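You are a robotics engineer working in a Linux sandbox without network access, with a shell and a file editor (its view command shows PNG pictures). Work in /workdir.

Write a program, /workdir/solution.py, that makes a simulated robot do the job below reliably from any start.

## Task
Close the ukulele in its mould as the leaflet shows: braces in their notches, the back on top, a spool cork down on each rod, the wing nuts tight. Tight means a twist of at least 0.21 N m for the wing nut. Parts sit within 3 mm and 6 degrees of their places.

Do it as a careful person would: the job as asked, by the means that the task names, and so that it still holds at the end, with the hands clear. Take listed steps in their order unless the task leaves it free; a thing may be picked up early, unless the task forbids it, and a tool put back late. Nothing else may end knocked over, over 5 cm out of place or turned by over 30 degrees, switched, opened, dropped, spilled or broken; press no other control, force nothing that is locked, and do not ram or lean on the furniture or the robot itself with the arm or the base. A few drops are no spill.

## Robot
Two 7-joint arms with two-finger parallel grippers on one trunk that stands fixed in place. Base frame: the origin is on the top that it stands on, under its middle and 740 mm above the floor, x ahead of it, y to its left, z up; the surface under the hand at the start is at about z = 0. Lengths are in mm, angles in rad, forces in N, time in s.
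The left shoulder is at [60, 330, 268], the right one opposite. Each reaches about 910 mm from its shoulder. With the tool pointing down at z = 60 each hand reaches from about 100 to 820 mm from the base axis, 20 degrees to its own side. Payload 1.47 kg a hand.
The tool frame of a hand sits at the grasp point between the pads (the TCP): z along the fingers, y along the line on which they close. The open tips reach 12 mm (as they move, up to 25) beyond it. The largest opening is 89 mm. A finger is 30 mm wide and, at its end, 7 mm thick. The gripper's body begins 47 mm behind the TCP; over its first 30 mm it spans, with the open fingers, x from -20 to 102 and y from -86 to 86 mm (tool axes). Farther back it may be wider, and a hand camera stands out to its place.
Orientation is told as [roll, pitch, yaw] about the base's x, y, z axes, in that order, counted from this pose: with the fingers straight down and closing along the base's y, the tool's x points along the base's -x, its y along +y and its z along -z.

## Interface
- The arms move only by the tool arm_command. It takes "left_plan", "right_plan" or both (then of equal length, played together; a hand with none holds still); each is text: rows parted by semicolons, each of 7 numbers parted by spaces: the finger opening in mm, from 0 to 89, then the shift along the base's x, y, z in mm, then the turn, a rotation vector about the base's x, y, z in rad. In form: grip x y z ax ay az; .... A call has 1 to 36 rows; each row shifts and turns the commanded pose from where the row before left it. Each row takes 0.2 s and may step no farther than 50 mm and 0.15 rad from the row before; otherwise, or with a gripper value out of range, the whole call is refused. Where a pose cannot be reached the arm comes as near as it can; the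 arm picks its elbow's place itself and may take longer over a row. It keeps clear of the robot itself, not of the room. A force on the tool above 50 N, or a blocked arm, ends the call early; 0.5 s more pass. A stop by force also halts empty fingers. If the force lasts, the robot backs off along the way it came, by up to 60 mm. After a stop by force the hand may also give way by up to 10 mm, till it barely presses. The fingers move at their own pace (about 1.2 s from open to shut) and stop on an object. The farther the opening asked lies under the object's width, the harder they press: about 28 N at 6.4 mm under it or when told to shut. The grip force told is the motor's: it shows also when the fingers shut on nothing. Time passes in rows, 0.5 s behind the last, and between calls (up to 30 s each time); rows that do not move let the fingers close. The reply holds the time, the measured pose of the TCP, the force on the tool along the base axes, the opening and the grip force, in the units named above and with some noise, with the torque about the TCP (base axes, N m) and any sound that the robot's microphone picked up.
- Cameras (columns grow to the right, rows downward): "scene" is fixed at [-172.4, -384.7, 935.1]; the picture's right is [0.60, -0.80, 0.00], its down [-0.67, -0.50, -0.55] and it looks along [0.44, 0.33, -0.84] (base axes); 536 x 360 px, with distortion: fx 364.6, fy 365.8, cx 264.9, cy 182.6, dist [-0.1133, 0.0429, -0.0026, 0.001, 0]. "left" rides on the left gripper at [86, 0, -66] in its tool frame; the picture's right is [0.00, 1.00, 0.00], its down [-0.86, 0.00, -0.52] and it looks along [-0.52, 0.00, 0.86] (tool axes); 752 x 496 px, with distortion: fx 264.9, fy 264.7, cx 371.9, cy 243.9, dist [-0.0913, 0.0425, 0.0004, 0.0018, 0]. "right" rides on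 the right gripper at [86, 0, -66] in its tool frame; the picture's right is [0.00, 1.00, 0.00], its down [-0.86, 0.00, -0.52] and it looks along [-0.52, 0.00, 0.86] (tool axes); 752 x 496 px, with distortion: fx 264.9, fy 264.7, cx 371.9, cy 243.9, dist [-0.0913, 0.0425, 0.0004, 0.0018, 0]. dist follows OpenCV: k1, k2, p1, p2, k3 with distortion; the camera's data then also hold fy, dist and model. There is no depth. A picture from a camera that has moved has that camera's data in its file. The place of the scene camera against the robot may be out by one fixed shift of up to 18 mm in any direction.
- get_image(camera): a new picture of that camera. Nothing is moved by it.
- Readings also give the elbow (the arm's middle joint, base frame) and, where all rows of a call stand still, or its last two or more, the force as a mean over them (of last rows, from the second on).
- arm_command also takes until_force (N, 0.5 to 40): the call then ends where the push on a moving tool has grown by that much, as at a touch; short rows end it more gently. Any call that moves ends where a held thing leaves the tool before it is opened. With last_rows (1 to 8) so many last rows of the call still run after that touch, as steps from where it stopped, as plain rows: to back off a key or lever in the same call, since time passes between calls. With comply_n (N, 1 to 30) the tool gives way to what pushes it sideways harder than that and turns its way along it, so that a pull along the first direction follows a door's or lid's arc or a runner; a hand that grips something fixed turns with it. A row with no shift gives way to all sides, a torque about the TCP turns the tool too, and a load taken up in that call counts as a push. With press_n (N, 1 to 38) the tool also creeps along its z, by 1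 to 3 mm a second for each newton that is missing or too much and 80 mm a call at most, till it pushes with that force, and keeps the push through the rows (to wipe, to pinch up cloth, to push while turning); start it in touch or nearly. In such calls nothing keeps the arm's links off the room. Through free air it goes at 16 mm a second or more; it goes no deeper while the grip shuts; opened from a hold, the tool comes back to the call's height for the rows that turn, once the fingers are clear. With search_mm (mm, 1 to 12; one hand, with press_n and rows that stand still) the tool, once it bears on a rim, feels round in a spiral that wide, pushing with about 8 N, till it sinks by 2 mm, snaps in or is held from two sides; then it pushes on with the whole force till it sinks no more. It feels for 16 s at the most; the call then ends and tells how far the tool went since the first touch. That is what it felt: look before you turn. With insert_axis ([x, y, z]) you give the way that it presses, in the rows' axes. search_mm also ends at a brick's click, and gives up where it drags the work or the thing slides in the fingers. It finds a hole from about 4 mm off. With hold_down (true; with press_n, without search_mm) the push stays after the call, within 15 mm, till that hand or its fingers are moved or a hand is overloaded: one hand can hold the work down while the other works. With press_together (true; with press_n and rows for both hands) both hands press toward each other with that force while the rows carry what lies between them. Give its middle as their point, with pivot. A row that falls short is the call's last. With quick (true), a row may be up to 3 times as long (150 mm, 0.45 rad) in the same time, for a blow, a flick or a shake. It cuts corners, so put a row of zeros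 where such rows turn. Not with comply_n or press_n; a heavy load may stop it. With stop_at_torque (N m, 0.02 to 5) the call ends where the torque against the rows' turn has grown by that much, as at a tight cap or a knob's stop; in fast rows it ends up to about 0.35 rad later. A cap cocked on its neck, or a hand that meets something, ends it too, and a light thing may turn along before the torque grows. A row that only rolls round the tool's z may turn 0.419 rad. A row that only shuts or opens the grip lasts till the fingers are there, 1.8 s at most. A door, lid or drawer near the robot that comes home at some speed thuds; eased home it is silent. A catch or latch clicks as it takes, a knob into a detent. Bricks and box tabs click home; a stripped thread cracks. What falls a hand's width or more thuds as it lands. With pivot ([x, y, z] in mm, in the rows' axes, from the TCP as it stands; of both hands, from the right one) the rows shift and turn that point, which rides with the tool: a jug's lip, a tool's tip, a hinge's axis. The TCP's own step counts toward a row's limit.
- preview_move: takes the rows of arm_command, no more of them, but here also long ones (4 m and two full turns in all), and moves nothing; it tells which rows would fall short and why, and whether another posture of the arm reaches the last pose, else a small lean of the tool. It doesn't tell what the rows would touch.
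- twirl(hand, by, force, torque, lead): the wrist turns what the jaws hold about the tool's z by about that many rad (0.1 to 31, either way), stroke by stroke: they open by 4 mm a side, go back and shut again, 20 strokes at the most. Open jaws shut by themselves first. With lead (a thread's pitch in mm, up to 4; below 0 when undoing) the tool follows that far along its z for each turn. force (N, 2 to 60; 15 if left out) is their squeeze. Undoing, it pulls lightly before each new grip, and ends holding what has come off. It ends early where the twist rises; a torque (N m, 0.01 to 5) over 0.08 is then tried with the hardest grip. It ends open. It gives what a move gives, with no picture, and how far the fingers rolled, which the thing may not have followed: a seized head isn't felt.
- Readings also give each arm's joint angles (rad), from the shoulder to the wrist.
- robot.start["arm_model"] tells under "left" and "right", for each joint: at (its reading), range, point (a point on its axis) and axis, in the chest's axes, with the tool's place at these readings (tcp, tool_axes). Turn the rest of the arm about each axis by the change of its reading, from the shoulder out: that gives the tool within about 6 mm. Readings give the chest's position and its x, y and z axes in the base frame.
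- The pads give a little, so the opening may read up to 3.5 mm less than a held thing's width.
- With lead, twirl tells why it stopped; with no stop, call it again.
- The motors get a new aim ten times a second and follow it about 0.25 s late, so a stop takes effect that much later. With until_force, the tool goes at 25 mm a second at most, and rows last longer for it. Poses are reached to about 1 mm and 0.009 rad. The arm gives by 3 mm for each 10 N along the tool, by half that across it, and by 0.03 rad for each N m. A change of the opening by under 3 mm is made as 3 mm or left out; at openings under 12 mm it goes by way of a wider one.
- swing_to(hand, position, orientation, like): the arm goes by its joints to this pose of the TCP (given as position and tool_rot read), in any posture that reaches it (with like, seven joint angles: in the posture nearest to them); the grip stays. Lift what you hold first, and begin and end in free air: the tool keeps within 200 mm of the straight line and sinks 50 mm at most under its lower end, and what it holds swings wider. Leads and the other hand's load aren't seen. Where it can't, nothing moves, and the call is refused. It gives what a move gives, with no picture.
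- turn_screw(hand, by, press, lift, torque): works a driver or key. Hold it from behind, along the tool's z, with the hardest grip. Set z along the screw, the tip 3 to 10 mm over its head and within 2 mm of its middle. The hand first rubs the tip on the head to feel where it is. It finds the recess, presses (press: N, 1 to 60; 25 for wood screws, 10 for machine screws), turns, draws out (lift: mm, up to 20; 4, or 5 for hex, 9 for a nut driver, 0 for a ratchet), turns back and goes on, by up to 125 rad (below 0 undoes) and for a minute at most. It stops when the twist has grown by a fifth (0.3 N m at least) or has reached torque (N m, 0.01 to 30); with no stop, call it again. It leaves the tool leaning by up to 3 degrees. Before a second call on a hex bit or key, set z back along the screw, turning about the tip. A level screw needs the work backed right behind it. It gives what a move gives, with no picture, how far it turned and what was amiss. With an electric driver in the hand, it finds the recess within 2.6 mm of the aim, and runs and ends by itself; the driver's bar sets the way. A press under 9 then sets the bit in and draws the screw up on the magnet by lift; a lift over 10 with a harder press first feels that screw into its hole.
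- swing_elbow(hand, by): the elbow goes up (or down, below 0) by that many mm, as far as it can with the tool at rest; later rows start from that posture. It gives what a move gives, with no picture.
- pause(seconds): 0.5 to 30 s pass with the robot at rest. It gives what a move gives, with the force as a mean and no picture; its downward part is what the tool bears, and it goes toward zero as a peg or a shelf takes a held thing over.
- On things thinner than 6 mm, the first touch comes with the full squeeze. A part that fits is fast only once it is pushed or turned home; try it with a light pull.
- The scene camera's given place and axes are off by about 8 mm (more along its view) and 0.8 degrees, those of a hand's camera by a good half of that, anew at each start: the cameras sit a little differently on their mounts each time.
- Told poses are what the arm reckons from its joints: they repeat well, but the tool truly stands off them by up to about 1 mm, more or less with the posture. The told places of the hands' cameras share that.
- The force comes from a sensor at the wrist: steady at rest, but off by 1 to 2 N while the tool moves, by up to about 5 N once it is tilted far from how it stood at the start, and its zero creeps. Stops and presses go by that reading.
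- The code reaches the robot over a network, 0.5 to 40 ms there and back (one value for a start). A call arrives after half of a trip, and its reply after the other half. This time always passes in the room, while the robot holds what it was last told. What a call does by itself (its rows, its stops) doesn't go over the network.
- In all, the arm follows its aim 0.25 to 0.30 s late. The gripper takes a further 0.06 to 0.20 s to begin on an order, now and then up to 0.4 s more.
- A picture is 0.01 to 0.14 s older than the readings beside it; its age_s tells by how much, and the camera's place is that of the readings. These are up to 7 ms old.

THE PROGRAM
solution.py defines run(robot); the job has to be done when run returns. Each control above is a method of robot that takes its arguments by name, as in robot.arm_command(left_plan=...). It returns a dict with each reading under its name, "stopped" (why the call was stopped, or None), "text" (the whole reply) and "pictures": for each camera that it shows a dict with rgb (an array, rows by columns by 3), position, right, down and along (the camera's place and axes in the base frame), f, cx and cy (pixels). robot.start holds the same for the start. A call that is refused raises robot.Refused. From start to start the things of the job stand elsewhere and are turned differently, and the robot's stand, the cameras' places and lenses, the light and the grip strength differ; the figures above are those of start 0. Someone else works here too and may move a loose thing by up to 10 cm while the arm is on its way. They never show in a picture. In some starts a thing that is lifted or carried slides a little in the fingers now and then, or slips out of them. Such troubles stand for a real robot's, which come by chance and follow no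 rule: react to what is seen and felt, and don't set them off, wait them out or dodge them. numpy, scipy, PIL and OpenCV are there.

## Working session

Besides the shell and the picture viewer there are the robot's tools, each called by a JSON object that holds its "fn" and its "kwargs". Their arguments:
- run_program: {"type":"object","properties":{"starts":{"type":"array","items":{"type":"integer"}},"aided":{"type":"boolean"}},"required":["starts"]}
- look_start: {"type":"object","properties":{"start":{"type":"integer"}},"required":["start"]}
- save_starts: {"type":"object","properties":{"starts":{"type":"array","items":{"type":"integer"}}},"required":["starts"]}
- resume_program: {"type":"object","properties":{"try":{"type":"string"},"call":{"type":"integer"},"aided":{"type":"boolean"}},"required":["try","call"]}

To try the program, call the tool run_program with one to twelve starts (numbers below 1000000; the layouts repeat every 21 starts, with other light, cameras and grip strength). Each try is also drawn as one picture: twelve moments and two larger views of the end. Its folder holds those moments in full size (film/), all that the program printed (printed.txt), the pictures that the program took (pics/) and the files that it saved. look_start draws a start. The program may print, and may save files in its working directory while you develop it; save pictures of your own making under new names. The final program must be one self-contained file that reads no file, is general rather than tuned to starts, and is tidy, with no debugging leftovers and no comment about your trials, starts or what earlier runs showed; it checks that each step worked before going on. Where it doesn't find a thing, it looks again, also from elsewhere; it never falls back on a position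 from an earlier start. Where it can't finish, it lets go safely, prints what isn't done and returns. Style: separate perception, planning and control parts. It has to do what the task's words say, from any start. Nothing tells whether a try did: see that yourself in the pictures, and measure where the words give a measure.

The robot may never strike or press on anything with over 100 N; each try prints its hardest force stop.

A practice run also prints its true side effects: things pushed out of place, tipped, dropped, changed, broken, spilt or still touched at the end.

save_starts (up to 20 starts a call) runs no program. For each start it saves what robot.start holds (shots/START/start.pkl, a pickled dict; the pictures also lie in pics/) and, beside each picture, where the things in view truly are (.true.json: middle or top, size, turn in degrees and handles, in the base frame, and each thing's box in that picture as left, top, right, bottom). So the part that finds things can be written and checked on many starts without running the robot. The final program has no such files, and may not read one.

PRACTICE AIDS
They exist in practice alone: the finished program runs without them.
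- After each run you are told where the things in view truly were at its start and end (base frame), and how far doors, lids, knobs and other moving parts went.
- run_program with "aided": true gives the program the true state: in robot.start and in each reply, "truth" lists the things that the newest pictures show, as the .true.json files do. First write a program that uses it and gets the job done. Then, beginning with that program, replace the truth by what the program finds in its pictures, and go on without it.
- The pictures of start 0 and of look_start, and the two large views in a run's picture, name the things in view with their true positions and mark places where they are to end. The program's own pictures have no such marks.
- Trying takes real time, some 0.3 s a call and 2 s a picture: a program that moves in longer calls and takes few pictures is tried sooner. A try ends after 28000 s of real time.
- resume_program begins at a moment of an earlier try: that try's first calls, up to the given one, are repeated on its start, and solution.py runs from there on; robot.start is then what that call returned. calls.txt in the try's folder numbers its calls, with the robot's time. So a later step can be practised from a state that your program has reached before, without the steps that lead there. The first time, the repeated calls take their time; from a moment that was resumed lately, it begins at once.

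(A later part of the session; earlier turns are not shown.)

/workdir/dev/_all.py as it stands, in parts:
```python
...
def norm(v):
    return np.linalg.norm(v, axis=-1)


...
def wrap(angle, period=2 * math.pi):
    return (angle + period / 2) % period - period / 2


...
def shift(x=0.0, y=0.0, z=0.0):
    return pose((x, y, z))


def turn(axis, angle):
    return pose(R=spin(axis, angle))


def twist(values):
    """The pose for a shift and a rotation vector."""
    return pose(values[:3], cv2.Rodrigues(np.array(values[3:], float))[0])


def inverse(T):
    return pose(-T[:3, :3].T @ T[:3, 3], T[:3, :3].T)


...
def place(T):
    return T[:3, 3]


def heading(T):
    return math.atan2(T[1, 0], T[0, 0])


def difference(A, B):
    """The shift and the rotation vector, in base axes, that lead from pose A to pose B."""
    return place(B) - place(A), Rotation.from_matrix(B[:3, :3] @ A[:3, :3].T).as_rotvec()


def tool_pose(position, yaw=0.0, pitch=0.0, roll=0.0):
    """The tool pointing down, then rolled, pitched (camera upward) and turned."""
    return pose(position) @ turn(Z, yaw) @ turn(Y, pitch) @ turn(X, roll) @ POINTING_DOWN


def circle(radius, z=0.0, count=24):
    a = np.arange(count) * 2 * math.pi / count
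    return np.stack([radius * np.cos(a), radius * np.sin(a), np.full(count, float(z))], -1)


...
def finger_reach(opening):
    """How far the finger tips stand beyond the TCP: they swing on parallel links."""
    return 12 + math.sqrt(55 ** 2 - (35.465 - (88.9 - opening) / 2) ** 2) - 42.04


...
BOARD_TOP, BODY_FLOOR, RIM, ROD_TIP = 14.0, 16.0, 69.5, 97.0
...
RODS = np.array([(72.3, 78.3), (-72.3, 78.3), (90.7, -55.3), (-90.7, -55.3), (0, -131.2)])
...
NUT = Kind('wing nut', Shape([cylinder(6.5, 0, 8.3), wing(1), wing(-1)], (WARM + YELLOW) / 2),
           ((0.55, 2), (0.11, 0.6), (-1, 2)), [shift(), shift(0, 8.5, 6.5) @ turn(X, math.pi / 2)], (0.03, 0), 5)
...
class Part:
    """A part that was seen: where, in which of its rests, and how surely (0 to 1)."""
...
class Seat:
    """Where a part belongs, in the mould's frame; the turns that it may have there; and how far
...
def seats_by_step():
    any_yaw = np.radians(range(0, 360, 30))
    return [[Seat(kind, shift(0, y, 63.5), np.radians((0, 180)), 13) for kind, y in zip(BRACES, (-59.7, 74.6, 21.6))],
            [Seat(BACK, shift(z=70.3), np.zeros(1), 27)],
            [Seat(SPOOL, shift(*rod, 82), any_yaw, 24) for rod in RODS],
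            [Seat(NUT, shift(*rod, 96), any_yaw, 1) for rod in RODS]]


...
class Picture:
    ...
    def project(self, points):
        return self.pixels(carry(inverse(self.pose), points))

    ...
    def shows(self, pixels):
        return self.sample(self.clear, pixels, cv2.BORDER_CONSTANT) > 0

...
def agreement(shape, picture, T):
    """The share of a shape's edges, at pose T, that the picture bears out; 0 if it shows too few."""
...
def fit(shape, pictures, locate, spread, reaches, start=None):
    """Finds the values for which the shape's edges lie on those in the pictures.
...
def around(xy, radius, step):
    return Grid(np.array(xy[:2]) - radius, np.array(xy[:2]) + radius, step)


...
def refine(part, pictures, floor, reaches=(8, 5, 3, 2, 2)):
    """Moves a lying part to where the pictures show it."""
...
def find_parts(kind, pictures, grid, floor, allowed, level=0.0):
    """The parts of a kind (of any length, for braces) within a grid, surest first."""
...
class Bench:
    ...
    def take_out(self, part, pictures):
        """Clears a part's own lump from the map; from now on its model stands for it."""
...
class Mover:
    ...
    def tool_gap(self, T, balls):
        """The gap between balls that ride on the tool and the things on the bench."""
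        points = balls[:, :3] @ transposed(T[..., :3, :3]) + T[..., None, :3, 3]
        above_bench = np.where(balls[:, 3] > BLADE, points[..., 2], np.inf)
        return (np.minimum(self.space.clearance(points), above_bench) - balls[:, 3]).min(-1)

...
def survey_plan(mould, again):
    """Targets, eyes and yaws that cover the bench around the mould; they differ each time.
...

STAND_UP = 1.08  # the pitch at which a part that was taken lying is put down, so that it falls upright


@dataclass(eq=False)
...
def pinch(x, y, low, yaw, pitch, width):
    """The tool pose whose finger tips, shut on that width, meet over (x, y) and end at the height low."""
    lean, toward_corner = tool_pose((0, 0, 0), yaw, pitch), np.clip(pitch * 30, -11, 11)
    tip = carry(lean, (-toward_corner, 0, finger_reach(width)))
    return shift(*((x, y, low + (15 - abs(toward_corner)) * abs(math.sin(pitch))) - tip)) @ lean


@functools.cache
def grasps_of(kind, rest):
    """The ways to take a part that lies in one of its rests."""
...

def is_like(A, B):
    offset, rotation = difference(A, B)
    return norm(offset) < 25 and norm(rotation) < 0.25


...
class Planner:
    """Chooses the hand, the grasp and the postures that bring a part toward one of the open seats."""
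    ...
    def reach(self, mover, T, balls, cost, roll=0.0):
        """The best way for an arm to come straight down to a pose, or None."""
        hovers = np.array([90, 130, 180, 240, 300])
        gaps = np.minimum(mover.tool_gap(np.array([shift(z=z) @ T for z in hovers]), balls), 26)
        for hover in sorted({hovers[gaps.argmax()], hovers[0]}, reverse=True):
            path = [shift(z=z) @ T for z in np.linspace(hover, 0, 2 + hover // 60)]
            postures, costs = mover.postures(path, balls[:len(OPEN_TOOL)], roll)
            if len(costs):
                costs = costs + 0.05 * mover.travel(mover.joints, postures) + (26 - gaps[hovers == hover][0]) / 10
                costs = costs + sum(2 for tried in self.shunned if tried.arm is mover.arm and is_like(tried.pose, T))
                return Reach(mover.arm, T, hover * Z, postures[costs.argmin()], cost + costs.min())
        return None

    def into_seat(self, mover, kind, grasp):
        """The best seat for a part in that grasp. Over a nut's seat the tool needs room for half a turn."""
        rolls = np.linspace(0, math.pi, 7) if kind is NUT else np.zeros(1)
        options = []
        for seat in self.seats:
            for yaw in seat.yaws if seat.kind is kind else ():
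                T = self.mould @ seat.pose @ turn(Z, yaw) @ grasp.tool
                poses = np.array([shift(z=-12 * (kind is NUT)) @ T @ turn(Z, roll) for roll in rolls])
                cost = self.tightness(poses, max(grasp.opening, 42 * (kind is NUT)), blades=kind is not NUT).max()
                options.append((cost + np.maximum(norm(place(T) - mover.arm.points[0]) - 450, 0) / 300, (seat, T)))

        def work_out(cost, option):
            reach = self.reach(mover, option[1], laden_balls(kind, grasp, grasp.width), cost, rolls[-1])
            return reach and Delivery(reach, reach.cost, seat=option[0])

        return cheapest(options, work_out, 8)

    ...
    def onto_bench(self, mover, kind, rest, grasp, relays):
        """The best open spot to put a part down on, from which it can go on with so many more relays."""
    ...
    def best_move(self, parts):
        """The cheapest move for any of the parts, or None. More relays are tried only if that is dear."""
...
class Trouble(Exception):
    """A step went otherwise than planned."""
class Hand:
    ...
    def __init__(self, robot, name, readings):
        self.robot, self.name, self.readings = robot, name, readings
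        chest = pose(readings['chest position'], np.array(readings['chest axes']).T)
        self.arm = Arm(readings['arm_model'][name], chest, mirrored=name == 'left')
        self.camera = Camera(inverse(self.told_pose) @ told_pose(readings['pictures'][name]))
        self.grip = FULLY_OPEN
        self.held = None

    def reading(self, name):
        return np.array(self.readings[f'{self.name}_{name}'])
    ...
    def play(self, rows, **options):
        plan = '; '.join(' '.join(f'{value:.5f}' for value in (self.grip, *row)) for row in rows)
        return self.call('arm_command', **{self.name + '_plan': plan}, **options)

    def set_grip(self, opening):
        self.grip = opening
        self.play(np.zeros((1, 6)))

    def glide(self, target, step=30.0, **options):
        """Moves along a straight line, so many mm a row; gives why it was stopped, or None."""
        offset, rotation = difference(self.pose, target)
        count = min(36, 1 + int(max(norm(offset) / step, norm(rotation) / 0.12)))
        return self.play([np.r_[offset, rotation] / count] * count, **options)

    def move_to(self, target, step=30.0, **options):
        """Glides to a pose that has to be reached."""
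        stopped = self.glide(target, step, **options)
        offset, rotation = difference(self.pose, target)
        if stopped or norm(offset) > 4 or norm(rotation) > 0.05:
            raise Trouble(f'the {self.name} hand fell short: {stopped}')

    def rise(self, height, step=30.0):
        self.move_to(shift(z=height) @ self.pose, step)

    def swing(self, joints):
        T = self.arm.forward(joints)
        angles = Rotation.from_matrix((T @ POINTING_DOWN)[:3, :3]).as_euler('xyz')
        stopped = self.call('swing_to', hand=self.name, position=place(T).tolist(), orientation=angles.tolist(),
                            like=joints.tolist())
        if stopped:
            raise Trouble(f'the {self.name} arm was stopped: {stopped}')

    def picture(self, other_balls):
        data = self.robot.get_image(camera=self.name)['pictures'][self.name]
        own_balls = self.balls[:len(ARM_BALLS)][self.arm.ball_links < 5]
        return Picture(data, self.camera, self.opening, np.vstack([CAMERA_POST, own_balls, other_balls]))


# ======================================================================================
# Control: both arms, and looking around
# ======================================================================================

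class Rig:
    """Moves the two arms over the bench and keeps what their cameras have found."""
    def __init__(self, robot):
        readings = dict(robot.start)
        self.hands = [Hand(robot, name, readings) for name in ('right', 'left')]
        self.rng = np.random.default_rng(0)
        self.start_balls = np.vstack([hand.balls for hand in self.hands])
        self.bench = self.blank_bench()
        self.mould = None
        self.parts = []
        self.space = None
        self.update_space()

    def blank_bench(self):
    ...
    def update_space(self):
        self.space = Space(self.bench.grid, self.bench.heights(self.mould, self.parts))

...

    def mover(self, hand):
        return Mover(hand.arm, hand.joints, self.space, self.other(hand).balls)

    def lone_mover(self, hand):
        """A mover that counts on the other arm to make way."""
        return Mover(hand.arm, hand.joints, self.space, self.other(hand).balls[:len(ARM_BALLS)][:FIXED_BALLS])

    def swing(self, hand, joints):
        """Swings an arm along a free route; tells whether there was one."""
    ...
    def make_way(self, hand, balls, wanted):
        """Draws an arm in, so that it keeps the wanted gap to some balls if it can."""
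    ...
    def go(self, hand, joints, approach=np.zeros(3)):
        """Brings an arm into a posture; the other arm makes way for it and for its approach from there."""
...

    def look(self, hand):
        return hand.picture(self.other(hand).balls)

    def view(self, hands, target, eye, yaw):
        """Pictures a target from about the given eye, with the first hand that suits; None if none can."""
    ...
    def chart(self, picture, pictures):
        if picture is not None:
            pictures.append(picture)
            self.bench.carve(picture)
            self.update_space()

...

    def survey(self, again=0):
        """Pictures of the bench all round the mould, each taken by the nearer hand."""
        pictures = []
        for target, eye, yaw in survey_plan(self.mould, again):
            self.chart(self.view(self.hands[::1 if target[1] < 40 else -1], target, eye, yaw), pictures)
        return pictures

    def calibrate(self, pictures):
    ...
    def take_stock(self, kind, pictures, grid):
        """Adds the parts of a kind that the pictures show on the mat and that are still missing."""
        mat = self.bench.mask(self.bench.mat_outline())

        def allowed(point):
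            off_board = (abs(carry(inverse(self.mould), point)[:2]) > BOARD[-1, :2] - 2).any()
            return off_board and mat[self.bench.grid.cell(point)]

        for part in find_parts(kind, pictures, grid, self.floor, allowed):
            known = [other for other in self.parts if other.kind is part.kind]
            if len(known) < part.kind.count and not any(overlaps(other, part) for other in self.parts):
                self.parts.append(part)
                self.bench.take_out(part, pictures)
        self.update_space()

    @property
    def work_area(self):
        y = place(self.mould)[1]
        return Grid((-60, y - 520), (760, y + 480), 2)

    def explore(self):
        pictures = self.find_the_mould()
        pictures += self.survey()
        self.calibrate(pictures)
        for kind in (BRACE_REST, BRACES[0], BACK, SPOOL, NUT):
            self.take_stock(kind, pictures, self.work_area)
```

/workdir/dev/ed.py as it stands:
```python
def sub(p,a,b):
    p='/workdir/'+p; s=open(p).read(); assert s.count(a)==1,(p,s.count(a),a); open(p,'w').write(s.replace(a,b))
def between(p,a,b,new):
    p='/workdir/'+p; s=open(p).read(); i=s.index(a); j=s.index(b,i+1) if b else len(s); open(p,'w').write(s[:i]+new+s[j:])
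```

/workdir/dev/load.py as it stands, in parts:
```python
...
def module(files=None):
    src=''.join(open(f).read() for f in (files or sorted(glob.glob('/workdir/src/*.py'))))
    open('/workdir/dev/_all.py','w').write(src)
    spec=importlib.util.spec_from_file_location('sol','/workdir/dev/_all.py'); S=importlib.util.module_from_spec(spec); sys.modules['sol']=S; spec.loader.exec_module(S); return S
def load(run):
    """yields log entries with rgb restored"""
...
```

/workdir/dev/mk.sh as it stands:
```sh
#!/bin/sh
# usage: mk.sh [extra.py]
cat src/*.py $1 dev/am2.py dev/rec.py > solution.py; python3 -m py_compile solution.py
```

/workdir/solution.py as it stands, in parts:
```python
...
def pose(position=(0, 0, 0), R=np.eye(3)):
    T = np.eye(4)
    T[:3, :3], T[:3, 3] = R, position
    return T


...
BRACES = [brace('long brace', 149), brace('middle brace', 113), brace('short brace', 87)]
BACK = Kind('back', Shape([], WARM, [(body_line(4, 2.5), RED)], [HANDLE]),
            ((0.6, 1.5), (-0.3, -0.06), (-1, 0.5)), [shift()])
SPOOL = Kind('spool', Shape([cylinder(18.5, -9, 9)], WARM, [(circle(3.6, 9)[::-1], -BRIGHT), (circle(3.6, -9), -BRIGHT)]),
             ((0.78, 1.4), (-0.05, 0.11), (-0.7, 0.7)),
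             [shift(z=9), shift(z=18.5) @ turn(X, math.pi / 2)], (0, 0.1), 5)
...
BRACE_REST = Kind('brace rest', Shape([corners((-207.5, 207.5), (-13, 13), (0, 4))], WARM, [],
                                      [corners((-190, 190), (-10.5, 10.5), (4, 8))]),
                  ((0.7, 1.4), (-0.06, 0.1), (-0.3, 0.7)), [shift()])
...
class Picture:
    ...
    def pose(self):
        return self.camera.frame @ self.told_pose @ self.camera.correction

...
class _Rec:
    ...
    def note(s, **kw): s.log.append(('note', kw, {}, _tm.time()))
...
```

```bash
cd /workdir && export OMP_NUM_THREADS=1 OPENBLAS_NUM_THREADS=1 && python3 - <<'E'
import sys; sys.path.insert(0,'dev')
from ed import *
sub('dev/load.py','''    open('/workdir/dev/_all.py','w').write(src)
''','''    open(f'/tmp/_all{os.getpid()}.py','w').write(src); os.replace(f'/tmp/_all{os.getpid()}.py','/workdir/dev/_all.py')
''')
sub('src/30_things.py','[Seat(NUT, shift(*rod, 96), any_yaw, 1) for rod in RODS]]','[Seat(NUT, shift(*rod, ROD_TIP), any_yaw, 0) for rod in RODS]]')
between('src/70_hand.py','    def set_grip(','    def swing(','''    def set_grip(self, opening):
        if opening != self.grip:
            self.grip = opening
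            self.play(np.zeros((1, 6)))

    def glide(self, *targets, step=30.0, **options):
        """Moves along straight lines, so many mm a row; gives why it was stopped, or None."""
        rows = []
        for start, target in zip((self.pose,) + targets, targets):
            offset, rotation = difference(start, target)
            count = min(36 // len(targets), 1 + int(max(norm(offset) / step, norm(rotation) / 0.12)))
            rows += [np.r_[offset, rotation] / count] * count
        return self.play(rows, **options)

    def move_to(self, target, step=30.0):
        """Glides to a pose that has to be reached."""
        stopped = self.glide(target, step=step)
        if stopped or not is_like(self.pose, target, 4, 0.05):
            raise Trouble(f'the {self.name} hand fell short: {stopped}')

    def rise(self, height, step=30.0):
        self.move_to(shift(z=height) @ self.pose, step)

    def feel_down(self, *targets, step, force):
        """Lowers the tool until it touches; gives how far above the last target it came to rest."""
        self.glide(*targets, step=step, until_force=force)
        return place(self.pose)[2] - place(targets[-1])[2]

    def mean(self, name, count=1):
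        """A reading at rest, as the mean of several."""
        values = []
        for _ in range(count):
            self.play(np.zeros((2, 6)))
            values.append(self.reading(name))
        return np.mean(values, 0)

''')
between('src/64_grasps.py','def is_like(',None,'').__class__
sub('src/10_head.py','''def tool_pose(''','''def is_like(A, B, distance, angle):
    offset, rotation = difference(A, B)
    return norm(offset) < distance and norm(rotation) < angle


def tool_pose(''')
sub('src/66_moves.py','is_like(tried.pose, T))','is_like(tried.pose, T, 25, 0.25))')
sub('src/66_moves.py','rolls = np.linspace(0, math.pi, 7) if kind is NUT','rolls = np.linspace(0, NUT_ROLL, 9) if kind is NUT')
sub('src/66_moves.py',"Over a nut's seat the tool needs room for half a turn.","Over a nut's seat the tool needs room to turn.")
sub('src/64_grasps.py','''so that it falls upright
''','''so that it falls upright
NUT_ROLL = 4.4  # how far the wrist has to be able to turn over a nut
''')
sub('src/75_rig.py','''    def mover(self, hand):''','''    def hand_of(self, reach):
        return self.hands[reach.arm is self.hands[1].arm]

    def mover(self, hand):''')
E
cat > src/52_check.py <<'E'
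# ======================================================================================
# Perception: closer looks
# ======================================================================================

def shows_enough(picture, part):
    return picture.shows(picture.project(part.points)).mean() > 0.3


def in_fingers(held, picture):
    """The held part as a picture shows it; it may have slid and swivelled between the pads."""
    pads = shift(z=finger_reach(picture.opening) - 5)
    from_tool = inverse(picture.camera.mount @ picture.camera.correction)

    def slid(v):
        return pads @ twist((v[0], v[1], v[2], 0, v[3], 0)) @ inverse(pads) @ held.pose

    T = slid(fit(held.kind.shape, [picture], lambda v, p: from_tool @ slid(v), (2, 0.2, 0.7, 0.03), (12, 8, 5, 3, 3)))
    return replace(held, pose=T, belief=agreement(held.kind.shape, picture, picture.pose @ from_tool @ T))


E
cat > src/77_handling.py <<'E'
# ======================================================================================
# Control: taking parts and putting them down
# ======================================================================================

def close_on(hand, part, grasp):
    """Shuts the fingers on a part; they centre it and square it to the pads."""
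    planned = inverse(grasp.tool)
    x, _, z = place(inverse(hand.pose) @ part.pose) - place(planned)
    hand.set_grip(0)
    turns_in_the_grip = part.kind is NUT and part.rest and grasp.use == 'carry'
    if not (10 if turns_in_the_grip else max(grasp.width - 2.5, 1.5)) < hand.opening < grasp.width + 2:
        hand.set_grip(grasp.opening)
        raise Trouble(f'the fingers missed the {part.kind.name}')
    hand.held, hand.grasp = Part(part.kind, shift(x, 0, z) @ planned, part.rest), grasp


def let_go(hand):
    hand.set_grip(max(hand.grasp.opening, round(hand.opening + 9)))
    hand.held = None


def pick(rig, hand, move):
    """Takes a part, after making sure from above and from close by that it lies as planned."""
    part, grasp, reach = move.part, move.grasp, move.reach
    on_part, pictures = inverse(part.pose) @ reach.pose, []
    hand.set_grip(grasp.opening)
    rig.go(hand, reach.joints, reach.approach)
    for last in (False, True):
        pictures.append(rig.look(hand))
        rig.sight(part, pictures)
        target = part.pose @ on_part
        if not is_like(target, reach.pose, 4, 0.15):
            raise Trouble(f'the {part.kind.name} lies otherwise than planned')
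        if not last:
            hand.move_to(shift(z=42) @ target)
    short = hand.feel_down(shift(z=24) @ target, target, step=2.5 if grasp.cramped else 5, force=4)
    if short > 4:
        raise Trouble(f'something is in the way at the {part.kind.name}')
    if hand.readings['stopped']:
        hand.rise(0.3 + max(0, finger_reach(grasp.width) - finger_reach(grasp.opening)))
    close_on(hand, part, grasp)
    rig.remove(part)
    hand.move_to(shift(*reach.approach) @ hand.pose)
    rig.look(hand)


def tool_for(hand, goal, height):
    """The tool's pose that has the held part so far above its goal."""
    return shift(z=height) @ goal @ inverse(hand.held.pose)


def lay(rig, hand, delivery):
    """Puts the held part down on the bench."""
    reach = delivery.reach
    rig.go(hand, reach.joints, reach.approach)
    hand.move_to(shift(z=16) @ reach.pose)
    hand.feel_down(shift(z=-6) @ reach.pose, step=2, force=2.5)
    let_go(hand)
    rig.add(replace(delivery.laid))
    hand.move_to(shift(*reach.approach) @ reach.pose)


def pass_on(rig, hand, delivery):
    """Holds a part out to the other hand, which takes it."""
    move, other = delivery.passed, rig.other(hand)
    other.set_grip(move.grasp.opening)
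    rig.go(hand, delivery.reach.joints)
    rig.look(hand)
    hand.move_to(tool_for(hand, move.part.pose, 0))
    if not rig.swing(other, move.reach.joints):
        raise Trouble(f'no way for the {other.name} arm')
    offered = replace(hand.held, pose=hand.pose @ hand.held.pose, rest=move.part.rest)
    rig.look(other)
    target = offered.pose @ move.grasp.tool
    if other.glide(target @ shift(z=-30), target, step=5, until_force=5):
        raise Trouble('the hands are in the way of each other')
    close_on(other, offered, move.grasp)
    let_go(hand)
    hand.move_to(hand.pose @ shift(z=-80))


def come_over_seat(rig, hand, delivery):
    """Brings the held part just above where it enters its seat; gives the pose that it is to have."""
    reach, seat = delivery.reach, delivery.seat
    goal = reach.pose @ inverse(hand.grasp.tool)
    rig.go(hand, reach.joints, reach.approach)
    hand.move_to(tool_for(hand, goal, seat.entry + 45))
    rig.look(hand)
    hand.move_to(tool_for(hand, goal, seat.entry + 6))
    rig.look(hand)
    return goal


def insert(rig, hand, delivery):
    """Lowers the held part into its seat; where it meets an edge, it tries a little to each side."""
    seat, goal = delivery.seat, come_over_seat(rig, hand, delivery)
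    for aside in np.vstack([np.zeros(3), circle(0.8, count=6), circle(1.6, count=10)]):
        aim = shift(*aside) @ goal
        high = hand.feel_down(tool_for(hand, aim, seat.entry + 3), tool_for(hand, aim, -4), step=2.5, force=5) - 4
        if high < 2.5:
            break
        hand.move_to(tool_for(hand, aim, seat.entry + 4))
    else:
        raise Trouble(f'the {seat.kind.name} does not go into its place')
    let_go(hand)
    seat.part = Part(seat.kind, goal)
    rig.add(seat.part)
    hand.move_to(shift(*delivery.reach.approach) @ delivery.reach.pose)
    rig.look(hand)


# ======================================================================================
# Control: the wing nuts
# ======================================================================================

THREAD_PITCH = 1.0
WINGS_CLEAR = 42  # the opening at which the fingers pass round the wings
TIGHT = 0.33  # N m, well over the least twist that counts


def screw_rows(angle, count):
    return [(0, 0, -THREAD_PITCH * angle / (2 * math.pi) / count, 0, 0, -angle / count)] * count


def thread_holds(hand):
    """Pulls lightly at a nut."""
    slack = hand.mean('mean force')[2]
    hand.play([(0, 0, 2.5, 0, 0, 0)] + [np.zeros(6)] * 3)
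    pull = slack - hand.reading('mean force')[2]
    hand.play([(0, 0, -2.5, 0, 0, 0)])
    return pull > 3


def start_nut(rig, hand, delivery):
    """Sets the held nut on its rod and turns it till the thread holds; gives its pose before that half turn."""
    goal = come_over_seat(rig, hand, delivery)
    for aside in np.vstack([np.zeros(3), circle(1.0, count=6)]):
        aim = shift(*aside) @ goal
        high = hand.feel_down(tool_for(hand, aim, 4), tool_for(hand, aim, -4), step=1.5, force=3) - 4
        if abs(high) < 3:
            hand.play([(0, 0, -0.8, 0, 0, 0)] + screw_rows(math.pi, 8))
            if thread_holds(hand):
                return shift(z=high) @ aim
        hand.rise(6)
        hand.play(screw_rows(-math.pi, 8) if abs(high) < 3 else np.zeros((1, 6)))
    raise Trouble('the wing nut does not take on its thread')


def tighten(hand, room):
    """Turns a gripped nut on in small steps, by so many rad at most; tells whether it is tight."""
    twist_felt = 0.0
    while room > 0:
        angle = 0.12 if twist_felt < 0.1 else 0.05
        hand.play(screw_rows(angle, 1))
        room, twist_felt = room - angle, hand.reading('ft_torque')[2]
        if twist_felt > TIGHT - 0.04 and (twist_felt + 2 * hand.mean('ft_torque', 2)[2]) / 3 > TIGHT:
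            return True
    return False


def run_down(hand, nut):
    """Turns a started nut down by its hub, half a turn at a time, till it is tight."""
    for stroke in range(1, 18):
        start = nut @ shift(z=-stroke * THREAD_PITCH / 2) @ BY_THE_HUB
        hand.set_grip(WINGS_CLEAR)
        turned = -wrap(heading(hand.pose) - heading(start) + 2.2) + 2.2
        offset = place(start) - place(hand.pose)
        count = 1 + int(abs(turned) / 0.41)
        hand.play([(0, 0, 0, 0, 0, turned / count)] * count + [(*offset, 0, 0, 0)])
        hand.set_grip(0)
        if not 11 < hand.opening < 16:
            raise Trouble('the wing nut is not between the fingers')
        if hand.play(screw_rows(math.pi, 8), stop_at_torque=0.12):
            turned = -wrap(heading(hand.pose) - heading(start) + 2.2) + 2.2
            if tighten(hand, NUT_ROLL - turned):
                return
    raise Trouble('the wing nut does not get tight')


def screw_on(rig, hand, delivery):
    seat, nut = delivery.seat, start_nut(rig, hand, delivery)
    hand.held = None
    run_down(hand, nut)
    seat.part = Part(NUT, hand.pose @ inverse(BY_THE_HUB))
    rig.add(seat.part)
    hand.set_grip(WINGS_CLEAR)
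    hand.move_to(shift(*delivery.reach.approach) @ hand.pose)
    rig.look(hand)


E
cat > src/80_job.py <<'E'
# ======================================================================================
# Control: the job
# ======================================================================================

class Job:
    """Fills the seats step by step. Each move is planned anew from what is known at that time."""

    PATIENCE = 14  # so many troubles in a row end the job

    def __init__(self, robot):
        self.rig = Rig(robot)
        self.steps = seats_by_step()
        self.shunned = []

    def planner(self, seats):
        rig = self.rig
        return Planner([rig.lone_mover(hand) for hand in rig.hands], rig.mould, rig.floor, seats, rig.on_mat,
                       self.shunned)

    def loose_parts(self, seats):
        seated = [seat.part for step in self.steps for seat in step]
        return [part for part in self.rig.parts if part not in seated and any(seat.kind is part.kind for seat in seats)]

    def deliver(self, hand, delivery):
        if delivery.passed:
            pass_on(self.rig, hand, delivery)
            self.deliver(self.rig.other(hand), delivery.passed.delivery)
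        elif delivery.laid:
            lay(self.rig, hand, delivery)
        elif delivery.seat.kind is NUT:
            screw_on(self.rig, hand, delivery)
        else:
            insert(self.rig, hand, delivery)

    def advance(self, seats):
        """One move toward filling one of the seats."""
        move = self.planner(seats).best_move(self.loose_parts(seats))
        if move is None:
            self.rig.look_for(seats[0].kind)
            return
        hand = self.rig.hand_of(move.reach)
        pick(self.rig, hand, move)
        self.deliver(hand, move.delivery)

    def recover(self):
        """Brings the hands into free air, and puts down what they still hold."""
        rig = self.rig
        for hand in rig.hands:
            if hand.held and hand.opening < 1.5:
                rig.lost.append((hand.held.kind, place(hand.pose) * (1, 1, 0)))
                hand.held = None
            if not hand.held and hand.grip == 0:
                hand.set_grip(WINGS_CLEAR)
            rig.back_out(hand)
        for hand in rig.hands:
            if hand.held:
                planner = self.planner([seat for step in self.steps for seat in step if seat.part is None])
                mover = planner.movers[hand is rig.hands[1]]
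                for relays in range(3):
                    delivery = planner.onto_bench(mover, hand.held.kind, hand.held.rest, hand.grasp, relays)
                    if delivery:
                        lay(rig, hand, delivery)
                        break

    def work(self):
        troubles, upset = 0, False
        for step in self.steps:
            while seats := [seat for seat in step if seat.part is None]:
                try:
                    if upset:
                        self.recover()
                        upset = False
                    while self.rig.lost:
                        self.rig.look_for(*self.rig.lost.pop())
                    self.advance(seats)
                    troubles *= all(seat.part is None for seat in seats)
                except Trouble as trouble:
                    print(f'{trouble}')
                    troubles, upset = troubles + 1, True
                    if troubles > self.PATIENCE:
                        raise

    def retire(self):
        over_mould = np.array([(*place(self.rig.mould)[:2], z, 160) for z in (100, 300)])
        for hand in self.rig.hands:
            self.rig.make_way(hand, over_mould, 30)


def run(robot):
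    job = Job(robot)
    try:
        job.rig.explore()
        job.work()
        job.retire()
    except Trouble as trouble:
        print(f'Giving up: {trouble}')
    left = [seat.kind.name for step in job.steps for seat in step if seat.part is None]
    print('Not in place: ' + ', '.join(left) if left else 'The ukulele is closed and clamped.')
E
python3 - <<'E'
import sys; sys.path.insert(0,'/workdir/dev')
from ed import *
sub('src/64_grasps.py','''@functools.cache
def grasps_of''','''BY_THE_HUB = pinch(0, 0, 4, 0, 0, 13.7)


@functools.cache
def grasps_of''')
sub('src/70_hand.py','''        self.held = None

    def reading''','''        self.held = self.grasp = None

    def reading''')
sub('src/75_rig.py','''        self.parts = []
''','''        self.parts = []
        self.lost = []
        self.surveys = 0
''')
sub('src/75_rig.py','''    def look(self, hand):''','''    def back_out(self, hand):
        """Lifts a hand that is down among the things."""
        mover = self.mover(hand)
        for height in range(0, 200, 15):
            if mover.tool_gap(shift(z=height) @ hand.pose, hand.tool_balls) > 25 and place(hand.pose)[2] + height > 100:
                break
        if height:
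            hand.glide(shift(z=height) @ hand.pose, step=10, until_force=15)

    def look(self, hand):''')
sub('src/75_rig.py','''    def survey(self, again=0):
        """Pictures of the bench all round the mould, each taken by the nearer hand."""
        pictures = []
        for target, eye, yaw in survey_plan(self.mould, again):
            self.chart(self.view(self.hands[::1 if target[1] < 40 else -1], target, eye, yaw), pictures)
        return pictures
''','''    def nearer_first(self, target):
        return self.hands[::1 if target[1] < 40 else -1]

    def survey(self):
        """Pictures of the bench all round the mould."""
        pictures = []
        for target, eye, yaw in survey_plan(self.mould, self.surveys):
            self.chart(self.view(self.nearer_first(target), target, eye, yaw), pictures)
        self.surveys += 1
        return pictures
''')
sub('src/75_rig.py','''        for part in find_parts(kind, pictures, grid, self.floor, allowed):''','''        before = len(self.parts)
        for part in find_parts(kind, pictures, grid, self.floor, allowed):''')
sub('src/75_rig.py','''                self.bench.take_out(part, pictures)
        self.update_space()
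''','''                self.bench.take_out(part, pictures)
        self.update_space()
        return len(self.parts) > before

    def add(self, part):
        self.parts.append(part)
        self.update_space()

    def remove(self, part):
        self.parts.remove(part)
        self.update_space()

    def sight(self, part, pictures):
        """Moves a known part to where new pictures show it."""
        pictures = [picture for picture in pictures if shows_enough(picture, part)]
        if not pictures:
            return
        seen = refine(replace(part), pictures, self.floor)
        if seen.belief > 0.35:
            part.pose, part.belief = seen.pose, seen.belief
            return
        self.remove(part)
        self.lost.append((part.kind, place(part.spot)))
        raise Trouble(f'the {part.kind.name} is not where it was')

    def look_for(self, kind, near=None):
        """Looks for a missing part: round where it was last, if that is known, else all over the bench."""
        if near is None:
            if not self.take_stock(kind, self.survey(), self.work_area):
                raise Trouble(f'no {kind.name} that can be taken is to be seen')
            return
        pictures = []
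        for count, aside in enumerate(circle(60, 320, 5)[::2]):
            self.chart(self.view(self.nearer_first(near), near, near + aside, 1.5 * count), pictures)
            if count and pictures and self.take_stock(kind, pictures, around(near, 280, 2)):
                return
''')
E
tail -5 src/64_grasps.py
```

```text
def laden_balls(kind, grasp, opening):
    return np.vstack([tool_balls(opening), part_balls(Part(kind, inverse(grasp.tool)))])
```

```bash
cd /workdir && export OMP_NUM_THREADS=1 OPENBLAS_NUM_THREADS=1 && python3 - <<'E'
import sys; sys.path.insert(0,'dev')
from ed import *
between('src/77_handling.py','def run_down(','def screw_on(','''def run_down(hand, nut):
    """Turns a started nut down by its hub, half a turn at a time, till it is tight."""
    start = nut @ BY_THE_HUB

    def turned():
        return NUT_ROLL / 2 - wrap(heading(hand.pose) - heading(start) + NUT_ROLL / 2)

    for stroke in range(17):
        hand.set_grip(WINGS_CLEAR)
        offset = place(start) - place(hand.pose) - (stroke + turned() / math.pi) * THREAD_PITCH / 2 * Z
        hand.play([np.r_[offset, math.pi * Z] / 8] * 8)
        hand.set_grip(0)
        if not 11 < hand.opening < 16:
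            raise Trouble('the wing nut is not between the fingers')
        if hand.play(screw_rows(math.pi - turned(), 8), stop_at_torque=0.12) and tighten(hand, NUT_ROLL - turned()):
            return
    raise Trouble('the wing nut does not get tight')


''')
sub('src/77_handling.py','''                return shift(z=high) @ aim
''','''                return shift(z=high) @ aim @ turn(Z, heading(hand.grasp.tool) - heading(BY_THE_HUB))
''')
E
cat > dev/x4.py <<'E'
# ---- development hooks ----
import sys as _sys, zlib as _zl
_KINDS={k.name:k for k in BRACES+[BACK,SPOOL,NUT,BRACE_REST]}
def _pt(p): return p and (p.kind.name,p.pose.copy(),p.rest,float(p.belief))
def _snap(job):
    rig=job.rig; r=rig.hands[0].robot
    return dict(call=sum(l[0] not in('note','start') for l in r.log)+getattr(r,'base',0),mould=rig.mould,maps=_zl.compress(_pk.dumps((rig.bench.carved,rig.bench.mat_views>0))),parts=[_pt(p) for p in rig.parts],
      seats=[[s.part and rig.parts.index(s.part) for s in step] for step in job.steps],start=getattr(r,'first',r.log[0][2]),surveys=rig.surveys,
      hands={h.name:(h.camera.mount,h.camera.correction,h.camera.mat_colour,h.camera.frame,h.grip) for h in rig.hands},readings={k:v for k,v in rig.hands[0].readings.items() if k not in('pictures','truth')})
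def _restore(robot,s):
    robot.start=dict(s['start']); robot.first=s['start']; robot.base=s['call']; job=Job(robot); rig=job.rig
    rig.hands[0].readings.update(s['readings']); rig.mould=s['mould']; rig.surveys=s['surveys']
    c,m=_pk.loads(_zl.decompress(s['maps'])); rig.bench.carved,rig.bench.mat_views=c,m.astype(np.uint8)
    rig.parts=[Part(_KINDS[k],T,r,b) for k,T,r,b in s['parts']]
    for step,ii in zip(job.steps,s['seats']):
        for seat,i in zip(step,ii): seat.part=None if i is None else rig.parts[i]
    for h in rig.hands: c=h.camera; c.mount,c.correction,c.mat_colour,c.frame,h.grip=s['hands'][h.name]
    rig.update_space(); return job
_look=Rig.look
def _look2(self,hand):
    f=_sys._getframe(1); L=f.f_locals
    hand.robot.note(tag=f.f_code.co_name,held=_pt(hand.held),part=_pt(L.get('part')) if isinstance(L.get('part'),Part) else None,goal=L.get('goal'),pose=hand.pose)
    return _look(self,hand)
Rig.look=_look2
_adv=Job.advance
def _adv2(self,seats):
    self.rig.hands[0].robot.note(tag='snap',snap=_snap(self)); return _adv(self,seats)
Job.advance=_adv2
_pick=pick
def pick(rig,hand,move):
    d=move.delivery; what='%s%d %s %s c%.1f %s'%(move.part.kind.name,move.part.rest,place(move.part.pose)[:2].round().astype(int),hand.name[0],move.cost,'seat' if d.seat else 'pass' if d.passed else move.grasp.use)
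    hand.robot.note(tag='move',what=what,grasp=move.grasp.tool,reach=move.reach.pose,to=d.reach.pose); _pick(rig,hand,move)
_print=print
def print(*a):
    f=_sys._getframe(1); job=f.f_locals.get('self') or f.f_locals.get('job')
    if isinstance(job,Job):
        r=job.rig.hands[0]; r.robot.note(tag='print',text=' '.join(map(str,a))); a=('[%d]'%r.readings['time'],)+a
    _print(*a)
E
cat > dev/mkres.py <<'E'
"""mkres.py RUN K [extra.py]: build a dev solution that resumes from snapshot K of a run"""
import sys,pickle,os
L=pickle.load(open(f'runs/{sys.argv[1]}/log.pkl','rb')); s=[l[1]['snap'] for l in L if l[0]=='note' and l[1].get('tag')=='snap'][int(sys.argv[2])]
open('dev/_res.py','w').write('_SNAP=%r\ndef run(robot):\n    job=_restore(robot,_pk.loads(_SNAP))\n    try: job.work(); job.retire()\n    except Trouble as t: print("Giving up",t)\n'%pickle.dumps(s))
os.system('sh dev/mk.sh "dev/x4.py dev/_res.py %s"'%' '.join(sys.argv[3:])); print('resume try runs/%s call %d'%(sys.argv[1],s['call']))
E
sh dev/mk.sh dev/x4.py; python3 -m pyflakes solution.py 2>/dev/null | head
```

```text
(no output)
```

{"fn": "run_program", "kwargs": {"starts": [42,24,25,35], "aided": true}}

```text
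start 42: the program ran to its end; ended at 110 s after 58 calls; force stops 0; side effects: none; picture: runs/014_start42/film.png
truly, at the start (base frame, mm): middle brace middle [67.0, -102.0, 7.0], turned 156.0 degrees; short brace middle [80.0, 180.0, 7.0], turned -18.0 degrees; long brace middle [105.0, 88.0, 9.0], turned 94.0 degrees; ukulele back middle [325.0, 328.0, 13.0], turned 176.0 degrees; clamp spool middle [330.0, -85.0, 9.0], turned -157.0 degrees; clamp spool middle [-17.0, -84.0, 9.0], turned -76.0 degrees; clamp spool middle [551.0, -240.0, 9.0], turned 87.0 degrees; clamp spool middle [248.0, -218.0, 9.0], turned -149.0 degrees; clamp spool middle [393.0, -136.0, 9.0], turned -100.0 degrees; wing nut middle [256.0, -139.0, 7.0], turned 50.0 degrees; wing nut middle [199.0, -119.0, 7.0], turned -173.0 degrees; wing nut middle [54.0, -220.0, 7.0], turned 164.0 degrees; wing nut middle [590.0, -121.0, 7.0], turned -38.0 degrees; wing nut middle [373.0, -206.0, 7.0], turned 66.0 degrees; rectifier valve middle [368.0, -289.0, 57.0], turned -90.0 degrees; power valve middle [283.0, -289.0, 49.0], turned -90.0 degrees
truly, at the end (base frame, mm): middle brace middle [67.0, -102.0, 7.0], turned 156.0 degrees; short brace middle [80.0, 180.0, 7.0], turned -18.0 degrees; long brace middle [105.0, 88.0, 9.0], turned 94.0 degrees; ukulele back middle [325.0, 328.0, 13.0], turned 176.0 degrees; clamp spool middle [330.0, -85.0, 9.0], turned -157.0 degrees; clamp spool middle [-17.0, -84.0, 9.0], turned -76.0 degrees; clamp spool middle [248.0, -218.0, 9.0], turned -149.0 degrees; clamp spool middle [393.0, -136.0, 9.0], turned -100.0 degrees; wing nut middle [256.0, -139.0, 7.0], turned 50.0 degrees; wing nut middle [199.0, -119.0, 7.0],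 turned -173.0 degrees; wing nut middle [54.0, -220.0, 7.0], turned 164.0 degrees; wing nut middle [373.0, -206.0, 7.0], turned 66.0 degrees; brace rest middle [148.0, 98.0, 4.0], turned -90.0 degrees; ukulele leaflet middle [566.0, 127.0, 133.0], turned -89.0 degrees; power valve middle [198.0, -289.0, 49.0], turned -90.0 degrees; power valve middle [283.0, -289.0, 49.0], turned -90.0 degrees
Traceback (most recent call last):
  File "solution.py", line 2145, in run
    try: _run(rec)
         ~~~~^^^^^
  File "solution.py", line 2078, in run
    job.work()
    ~~~~~~~~^^
  File "solution.py", line 2060, in work
    self.advance(seats)
    ~~~~~~~~~~~~^^^^^^^
  File "solution.py", line 2110, in _adv2
    self.rig.hands[0].robot.note(tag='snap',snap=_snap(self)); return _adv(self,seats)
                                                 ~~~~~^^^^^^
  File "solution.py", line 2090, in _snap
    return dict(call=sum(l[0] not in('note','start') for l in r.log)+getattr(r,'base',0),mould=rig.mould,maps=_zl.compress(_pk.dumps((rig.bench.carved,rig.bench.mat_views>0))),parts=[_pt(p) for p in rig.parts],
                     ~~~~~~~~~~~~~~~~~~~~~~~~~~~~~~~~~~~~~~~~~~~~~~~^~~~~~~~~~~~~~~~~~~~
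TypeError: unsupported operand type(s) for +: 'int' and 'function'

real s 185 cpu 26

start 24: the program ran to its end; ended at 109 s after 59 calls; force stops 0; side effects: none; picture: runs/014_start24/film.png
truly, at the start (base frame, mm): middle brace middle [109.0, 124.0, 7.0], turned 125.0 degrees; short brace middle [151.0, 206.0, 9.0], turned -104.0 degrees; long brace middle [115.0, -115.0, 9.0], turned 99.0 degrees; ukulele back middle [360.0, 320.0, 13.0], turned 176.0 degrees; clamp spool middle [529.0, -336.0, 9.0], turned -87.0 degrees; clamp spool middle [288.0, -193.0, 9.0], turned -7.0 degrees; clamp spool middle [424.0, -142.0, 9.0], turned -178.0 degrees; clamp spool middle [187.0, -260.0, 9.0], turned -52.0 degrees; clamp spool middle [605.0, -262.0, 9.0], turned -107.0 degrees; wing nut middle [476.0, -161.0, 7.0], turned -110.0 degrees; wing nut middle [271.0, -128.0, 7.0], turned 158.0 degrees; wing nut middle [347.0, -229.0, 7.0], turned -103.0 degrees; wing nut middle [507.0, -210.0, 7.0], turned -166.0 degrees; wing nut middle [459.0, -271.0, 7.0], turned -69.0 degrees; rectifier valve middle [418.0, -339.0, 57.0], turned -90.0 degrees; power valve middle [333.0, -339.0, 49.0], turned -90.0 degrees
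truly, at the end (base frame, mm): middle brace middle [109.0, 124.0, 7.0], turned 125.0 degrees; short brace middle [151.0, 206.0, 9.0], turned -104.0 degrees; long brace middle [115.0, -115.0, 9.0], turned 99.0 degrees; ukulele back middle [360.0, 320.0, 13.0], turned 176.0 degrees; clamp spool middle [529.0, -336.0, 9.0], turned -87.0 degrees; clamp spool middle [288.0, -193.0, 9.0], turned -7.0 degrees; clamp spool middle [424.0, -142.0, 9.0], turned -178.0 degrees; clamp spool middle [187.0, -260.0, 9.0], turned -52.0 degrees; clamp spool middle [605.0, -262.0, 9.0], turned -107.0 degrees; wing nut middle [476.0, -161.0, 7.0], turned -110.0 degrees; wing nut middle [271.0, -128.0, 7.0], turned 158.0 degrees; wing nut middle [347.0, -229.0, 7.0], turned -103.0 degrees; wing nut middle [507.0, -210.0, 7.0], turned -166.0 degrees; wing nut middle [459.0, -271.0, 7.0], turned -69.0 degrees; brace rest middle [195.0, 64.0, 4.0], turned -90.0 degrees; ukulele leaflet middle [617.0, 40.0, 133.0], turned -90.0 degrees
Traceback (most recent call last):
  File "solution.py", line 2145, in run
    try: _run(rec)
         ~~~~^^^^^
  File "solution.py", line 2078, in run
    job.work()
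    ~~~~~~~~^^
  File "solution.py", line 2060, in work
    self.advance(seats)
    ~~~~~~~~~~~~^^^^^^^
  File "solution.py", line 2110, in _adv2
    self.rig.hands[0].robot.note(tag='snap',snap=_snap(self)); return _adv(self,seats)
                                                 ~~~~~^^^^^^
  File "solution.py", line 2090, in _snap
    return dict(call=sum(l[0] not in('note','start') for l in r.log)+getattr(r,'base',0),mould=rig.mould,maps=_zl.compress(_pk.dumps((rig.bench.carved,rig.bench.mat_views>0))),parts=[_pt(p) for p in rig.parts],
                     ~~~~~~~~~~~~~~~~~~~~~~~~~~~~~~~~~~~~~~~~~~~~~~~^~~~~~~~~~~~~~~~~~~~
TypeError: unsupported operand type(s) for +: 'int' and 'function'

real s 189 cpu 25

start 25: the program ran to its end; ended at 102 s after 56 calls; force stops 0; side effects: none; picture: runs/014_start25/film.png
truly, at the start (base frame, mm): middle brace middle [78.0, 85.0, 7.0], turned 161.0 degrees; short brace middle [311.0, -119.0, 7.0], turned -20.0 degrees; long brace middle [198.0, 25.0, 11.0], turned 0.0 degrees; ukulele back middle [352.0, 425.0, 13.0], turned -179.0 degrees; clamp spool middle [371.0, -67.0, 9.0], turned 26.0 degrees; clamp spool middle [145.0, 233.0, 9.0], turned 105.0 degrees; clamp spool middle [584.0, -138.0, 9.0], turned -149.0 degrees; clamp spool middle [449.0, -51.0, 9.0], turned -160.0 degrees; clamp spool middle [390.0, -161.0, 9.0], turned 101.0 degrees; wing nut middle [195.0, -149.0, 7.0], turned -42.0 degrees; wing nut middle [275.0, -33.0, 7.0], turned 123.0 degrees; wing nut middle [118.0, -237.0, 7.0], turned -60.0 degrees; wing nut middle [447.0, -136.0, 7.0], turned 99.0 degrees; wing nut middle [506.0, -112.0, 7.0], turned 153.0 degrees; rectifier valve middle [418.0, -239.0, 57.0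], turned -90.0 degrees; power valve middle [333.0, -239.0, 49.0], turned -90.0 degrees
truly, at the end (base frame, mm): middle brace middle [78.0, 85.0, 7.0], turned 161.0 degrees; short brace middle [311.0, -119.0, 7.0], turned -20.0 degrees; long brace middle [198.0, 25.0, 11.0], turned 0.0 degrees; ukulele back middle [352.0, 425.0, 13.0], turned -179.0 degrees; clamp spool middle [371.0, -67.0, 9.0], turned 26.0 degrees; clamp spool middle [145.0, 233.0, 9.0], turned 105.0 degrees; clamp spool middle [584.0, -138.0, 9.0], turned -149.0 degrees; clamp spool middle [449.0, -51.0, 9.0], turned -160.0 degrees; clamp spool middle [390.0, -161.0, 9.0], turned 101.0 degrees; wing nut middle [195.0, -149.0, 7.0], turned -42.0 degrees; wing nut middle [275.0, -33.0, 7.0], turned 123.0 degrees; wing nut middle [118.0, -237.0, 7.0], turned -60.0 degrees; wing nut middle [447.0, -136.0, 7.0], turned 99.0 degrees; wing nut middle [506.0, -112.0, 7.0], turned 153.0 degrees; brace rest middle [198.0, 148.0, 4.0], turned -90.0 degrees; ukulele leaflet middle [617.0, 140.0, 133.0], turned -90.0 degrees
Traceback (most recent call last):
  File "solution.py", line 2145, in run
    try: _run(rec)
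         ~~~~^^^^^
  File "solution.py", line 2078, in run
    job.work()
    ~~~~~~~~^^
  File "solution.py", line 2060, in work
    self.advance(seats)
    ~~~~~~~~~~~~^^^^^^^
  File "solution.py", line 2110, in _adv2
    self.rig.hands[0].robot.note(tag='snap',snap=_snap(self)); return _adv(self,seats)
                                                 ~~~~~^^^^^^
  File "solution.py", line 2090, in _snap
    return dict(call=sum(l[0] not in('note','start') for l in r.log)+getattr(r,'base',0),mould=rig.mould,maps=_zl.compress(_pk.dumps((rig.bench.carved,rig.bench.mat_views>0))),parts=[_pt(p) for p in rig.parts],
                     ~~~~~~~~~~~~~~~~~~~~~~~~~~~~~~~~~~~~~~~~~~~~~~~^~~~~~~~~~~~~~~~~~~~
TypeError: unsupported operand type(s) for +: 'int' and 'function'

real s 183 cpu 27

start 35: the program ran to its end; ended at 105 s after 58 calls; force stops 0; side effects: none; picture: runs/014_start35/film.png
truly, at the start (base frame, mm): middle brace middle [85.0, 635.0, 7.0], turned 133.0 degrees; short brace middle [231.0, 684.0, 4.0], turned -153.0 degrees; long brace middle [170.0, 538.0, 10.0], turned 75.0 degrees; ukulele back middle [378.0, 758.0, 13.0], turned -180.0 degrees; clamp spool middle [103.0, 443.0, 9.0], turned -121.0 degrees; clamp spool middle [450.0, 208.0, 9.0], turned -112.0 degrees; clamp spool middle [316.0, 241.0, 9.0], turned -156.0 degrees; clamp spool middle [590.0, 199.0, 9.0], turned -158.0 degrees; wing nut middle [287.0, 318.0, 7.0], turned 45.0 degrees; wing nut middle [245.0, 224.0, 7.0], turned -30.0 degrees; wing nut middle [409.0, 286.0, 7.0], turned 21.0 degrees; wing nut middle [484.0, 490.0, 7.0], turned -101.0 degrees; wing nut middle [138.0, 384.0, 7.0], turned 125.0 degrees; amplifier leaflet middle [617.0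, -160.0, 133.0], turned -90.0 degrees; small valve middle [418.0, 57.0, 43.0], turned -90.0 degrees; rectifier valve middle [418.0, 111.0, 57.0], turned -90.0 degrees
truly, at the end (base frame, mm): middle brace middle [85.0, 635.0, 7.0], turned 133.0 degrees; short brace middle [231.0, 684.0, 4.0], turned -153.0 degrees; long brace middle [170.0, 538.0, 10.0], turned 75.0 degrees; ukulele back middle [378.0, 758.0, 13.0], turned -180.0 degrees; clamp spool middle [103.0, 443.0, 9.0], turned -121.0 degrees; clamp spool middle [64.0, 220.0, 9.0], turned 106.0 degrees; clamp spool middle [450.0, 208.0, 9.0], turned -112.0 degrees; clamp spool middle [316.0, 241.0, 9.0], turned -156.0 degrees; clamp spool middle [590.0, 199.0, 9.0], turned -158.0 degrees; wing nut middle [287.0, 318.0, 7.0], turned 45.0 degrees; wing nut middle [245.0, 224.0, 7.0], turned -30.0 degrees; wing nut middle [409.0, 286.0, 7.0], turned 21.0 degrees; wing nut middle [484.0, 490.0, 7.0], turned -101.0 degrees; wing nut middle [138.0, 384.0, 7.0], turned 125.0 degrees; brace rest middle [198.0, 498.0, 4.0], turned -90.0 degrees; power valve middle [333.0, 111.0, 49.0], turned -90.0 degrees
Traceback (most recent call last):
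  File "solution.py", line 2145, in run
    try: _run(rec)
         ~~~~^^^^^
  File "solution.py", line 2078, in run
    job.work()
    ~~~~~~~~^^
  File "solution.py", line 2060, in work
    self.advance(seats)
    ~~~~~~~~~~~~^^^^^^^
  File "solution.py", line 2110, in _adv2
    self.rig.hands[0].robot.note(tag='snap',snap=_snap(self)); return _adv(self,seats)
                                                 ~~~~~^^^^^^
  File "solution.py", line 2090, in _snap
    return dict(call=sum(l[0] not in('note','start') for l in r.log)+getattr(r,'base',0),mould=rig.mould,maps=_zl.compress(_pk.dumps((rig.bench.carved,rig.bench.mat_views>0))),parts=[_pt(p) for p in rig.parts],
                     ~~~~~~~~~~~~~~~~~~~~~~~~~~~~~~~~~~~~~~~~~~~~~~~^~~~~~~~~~~~~~~~~~~~
TypeError: unsupported operand type(s) for +: 'int' and 'function'

real s 185 cpu 26
```

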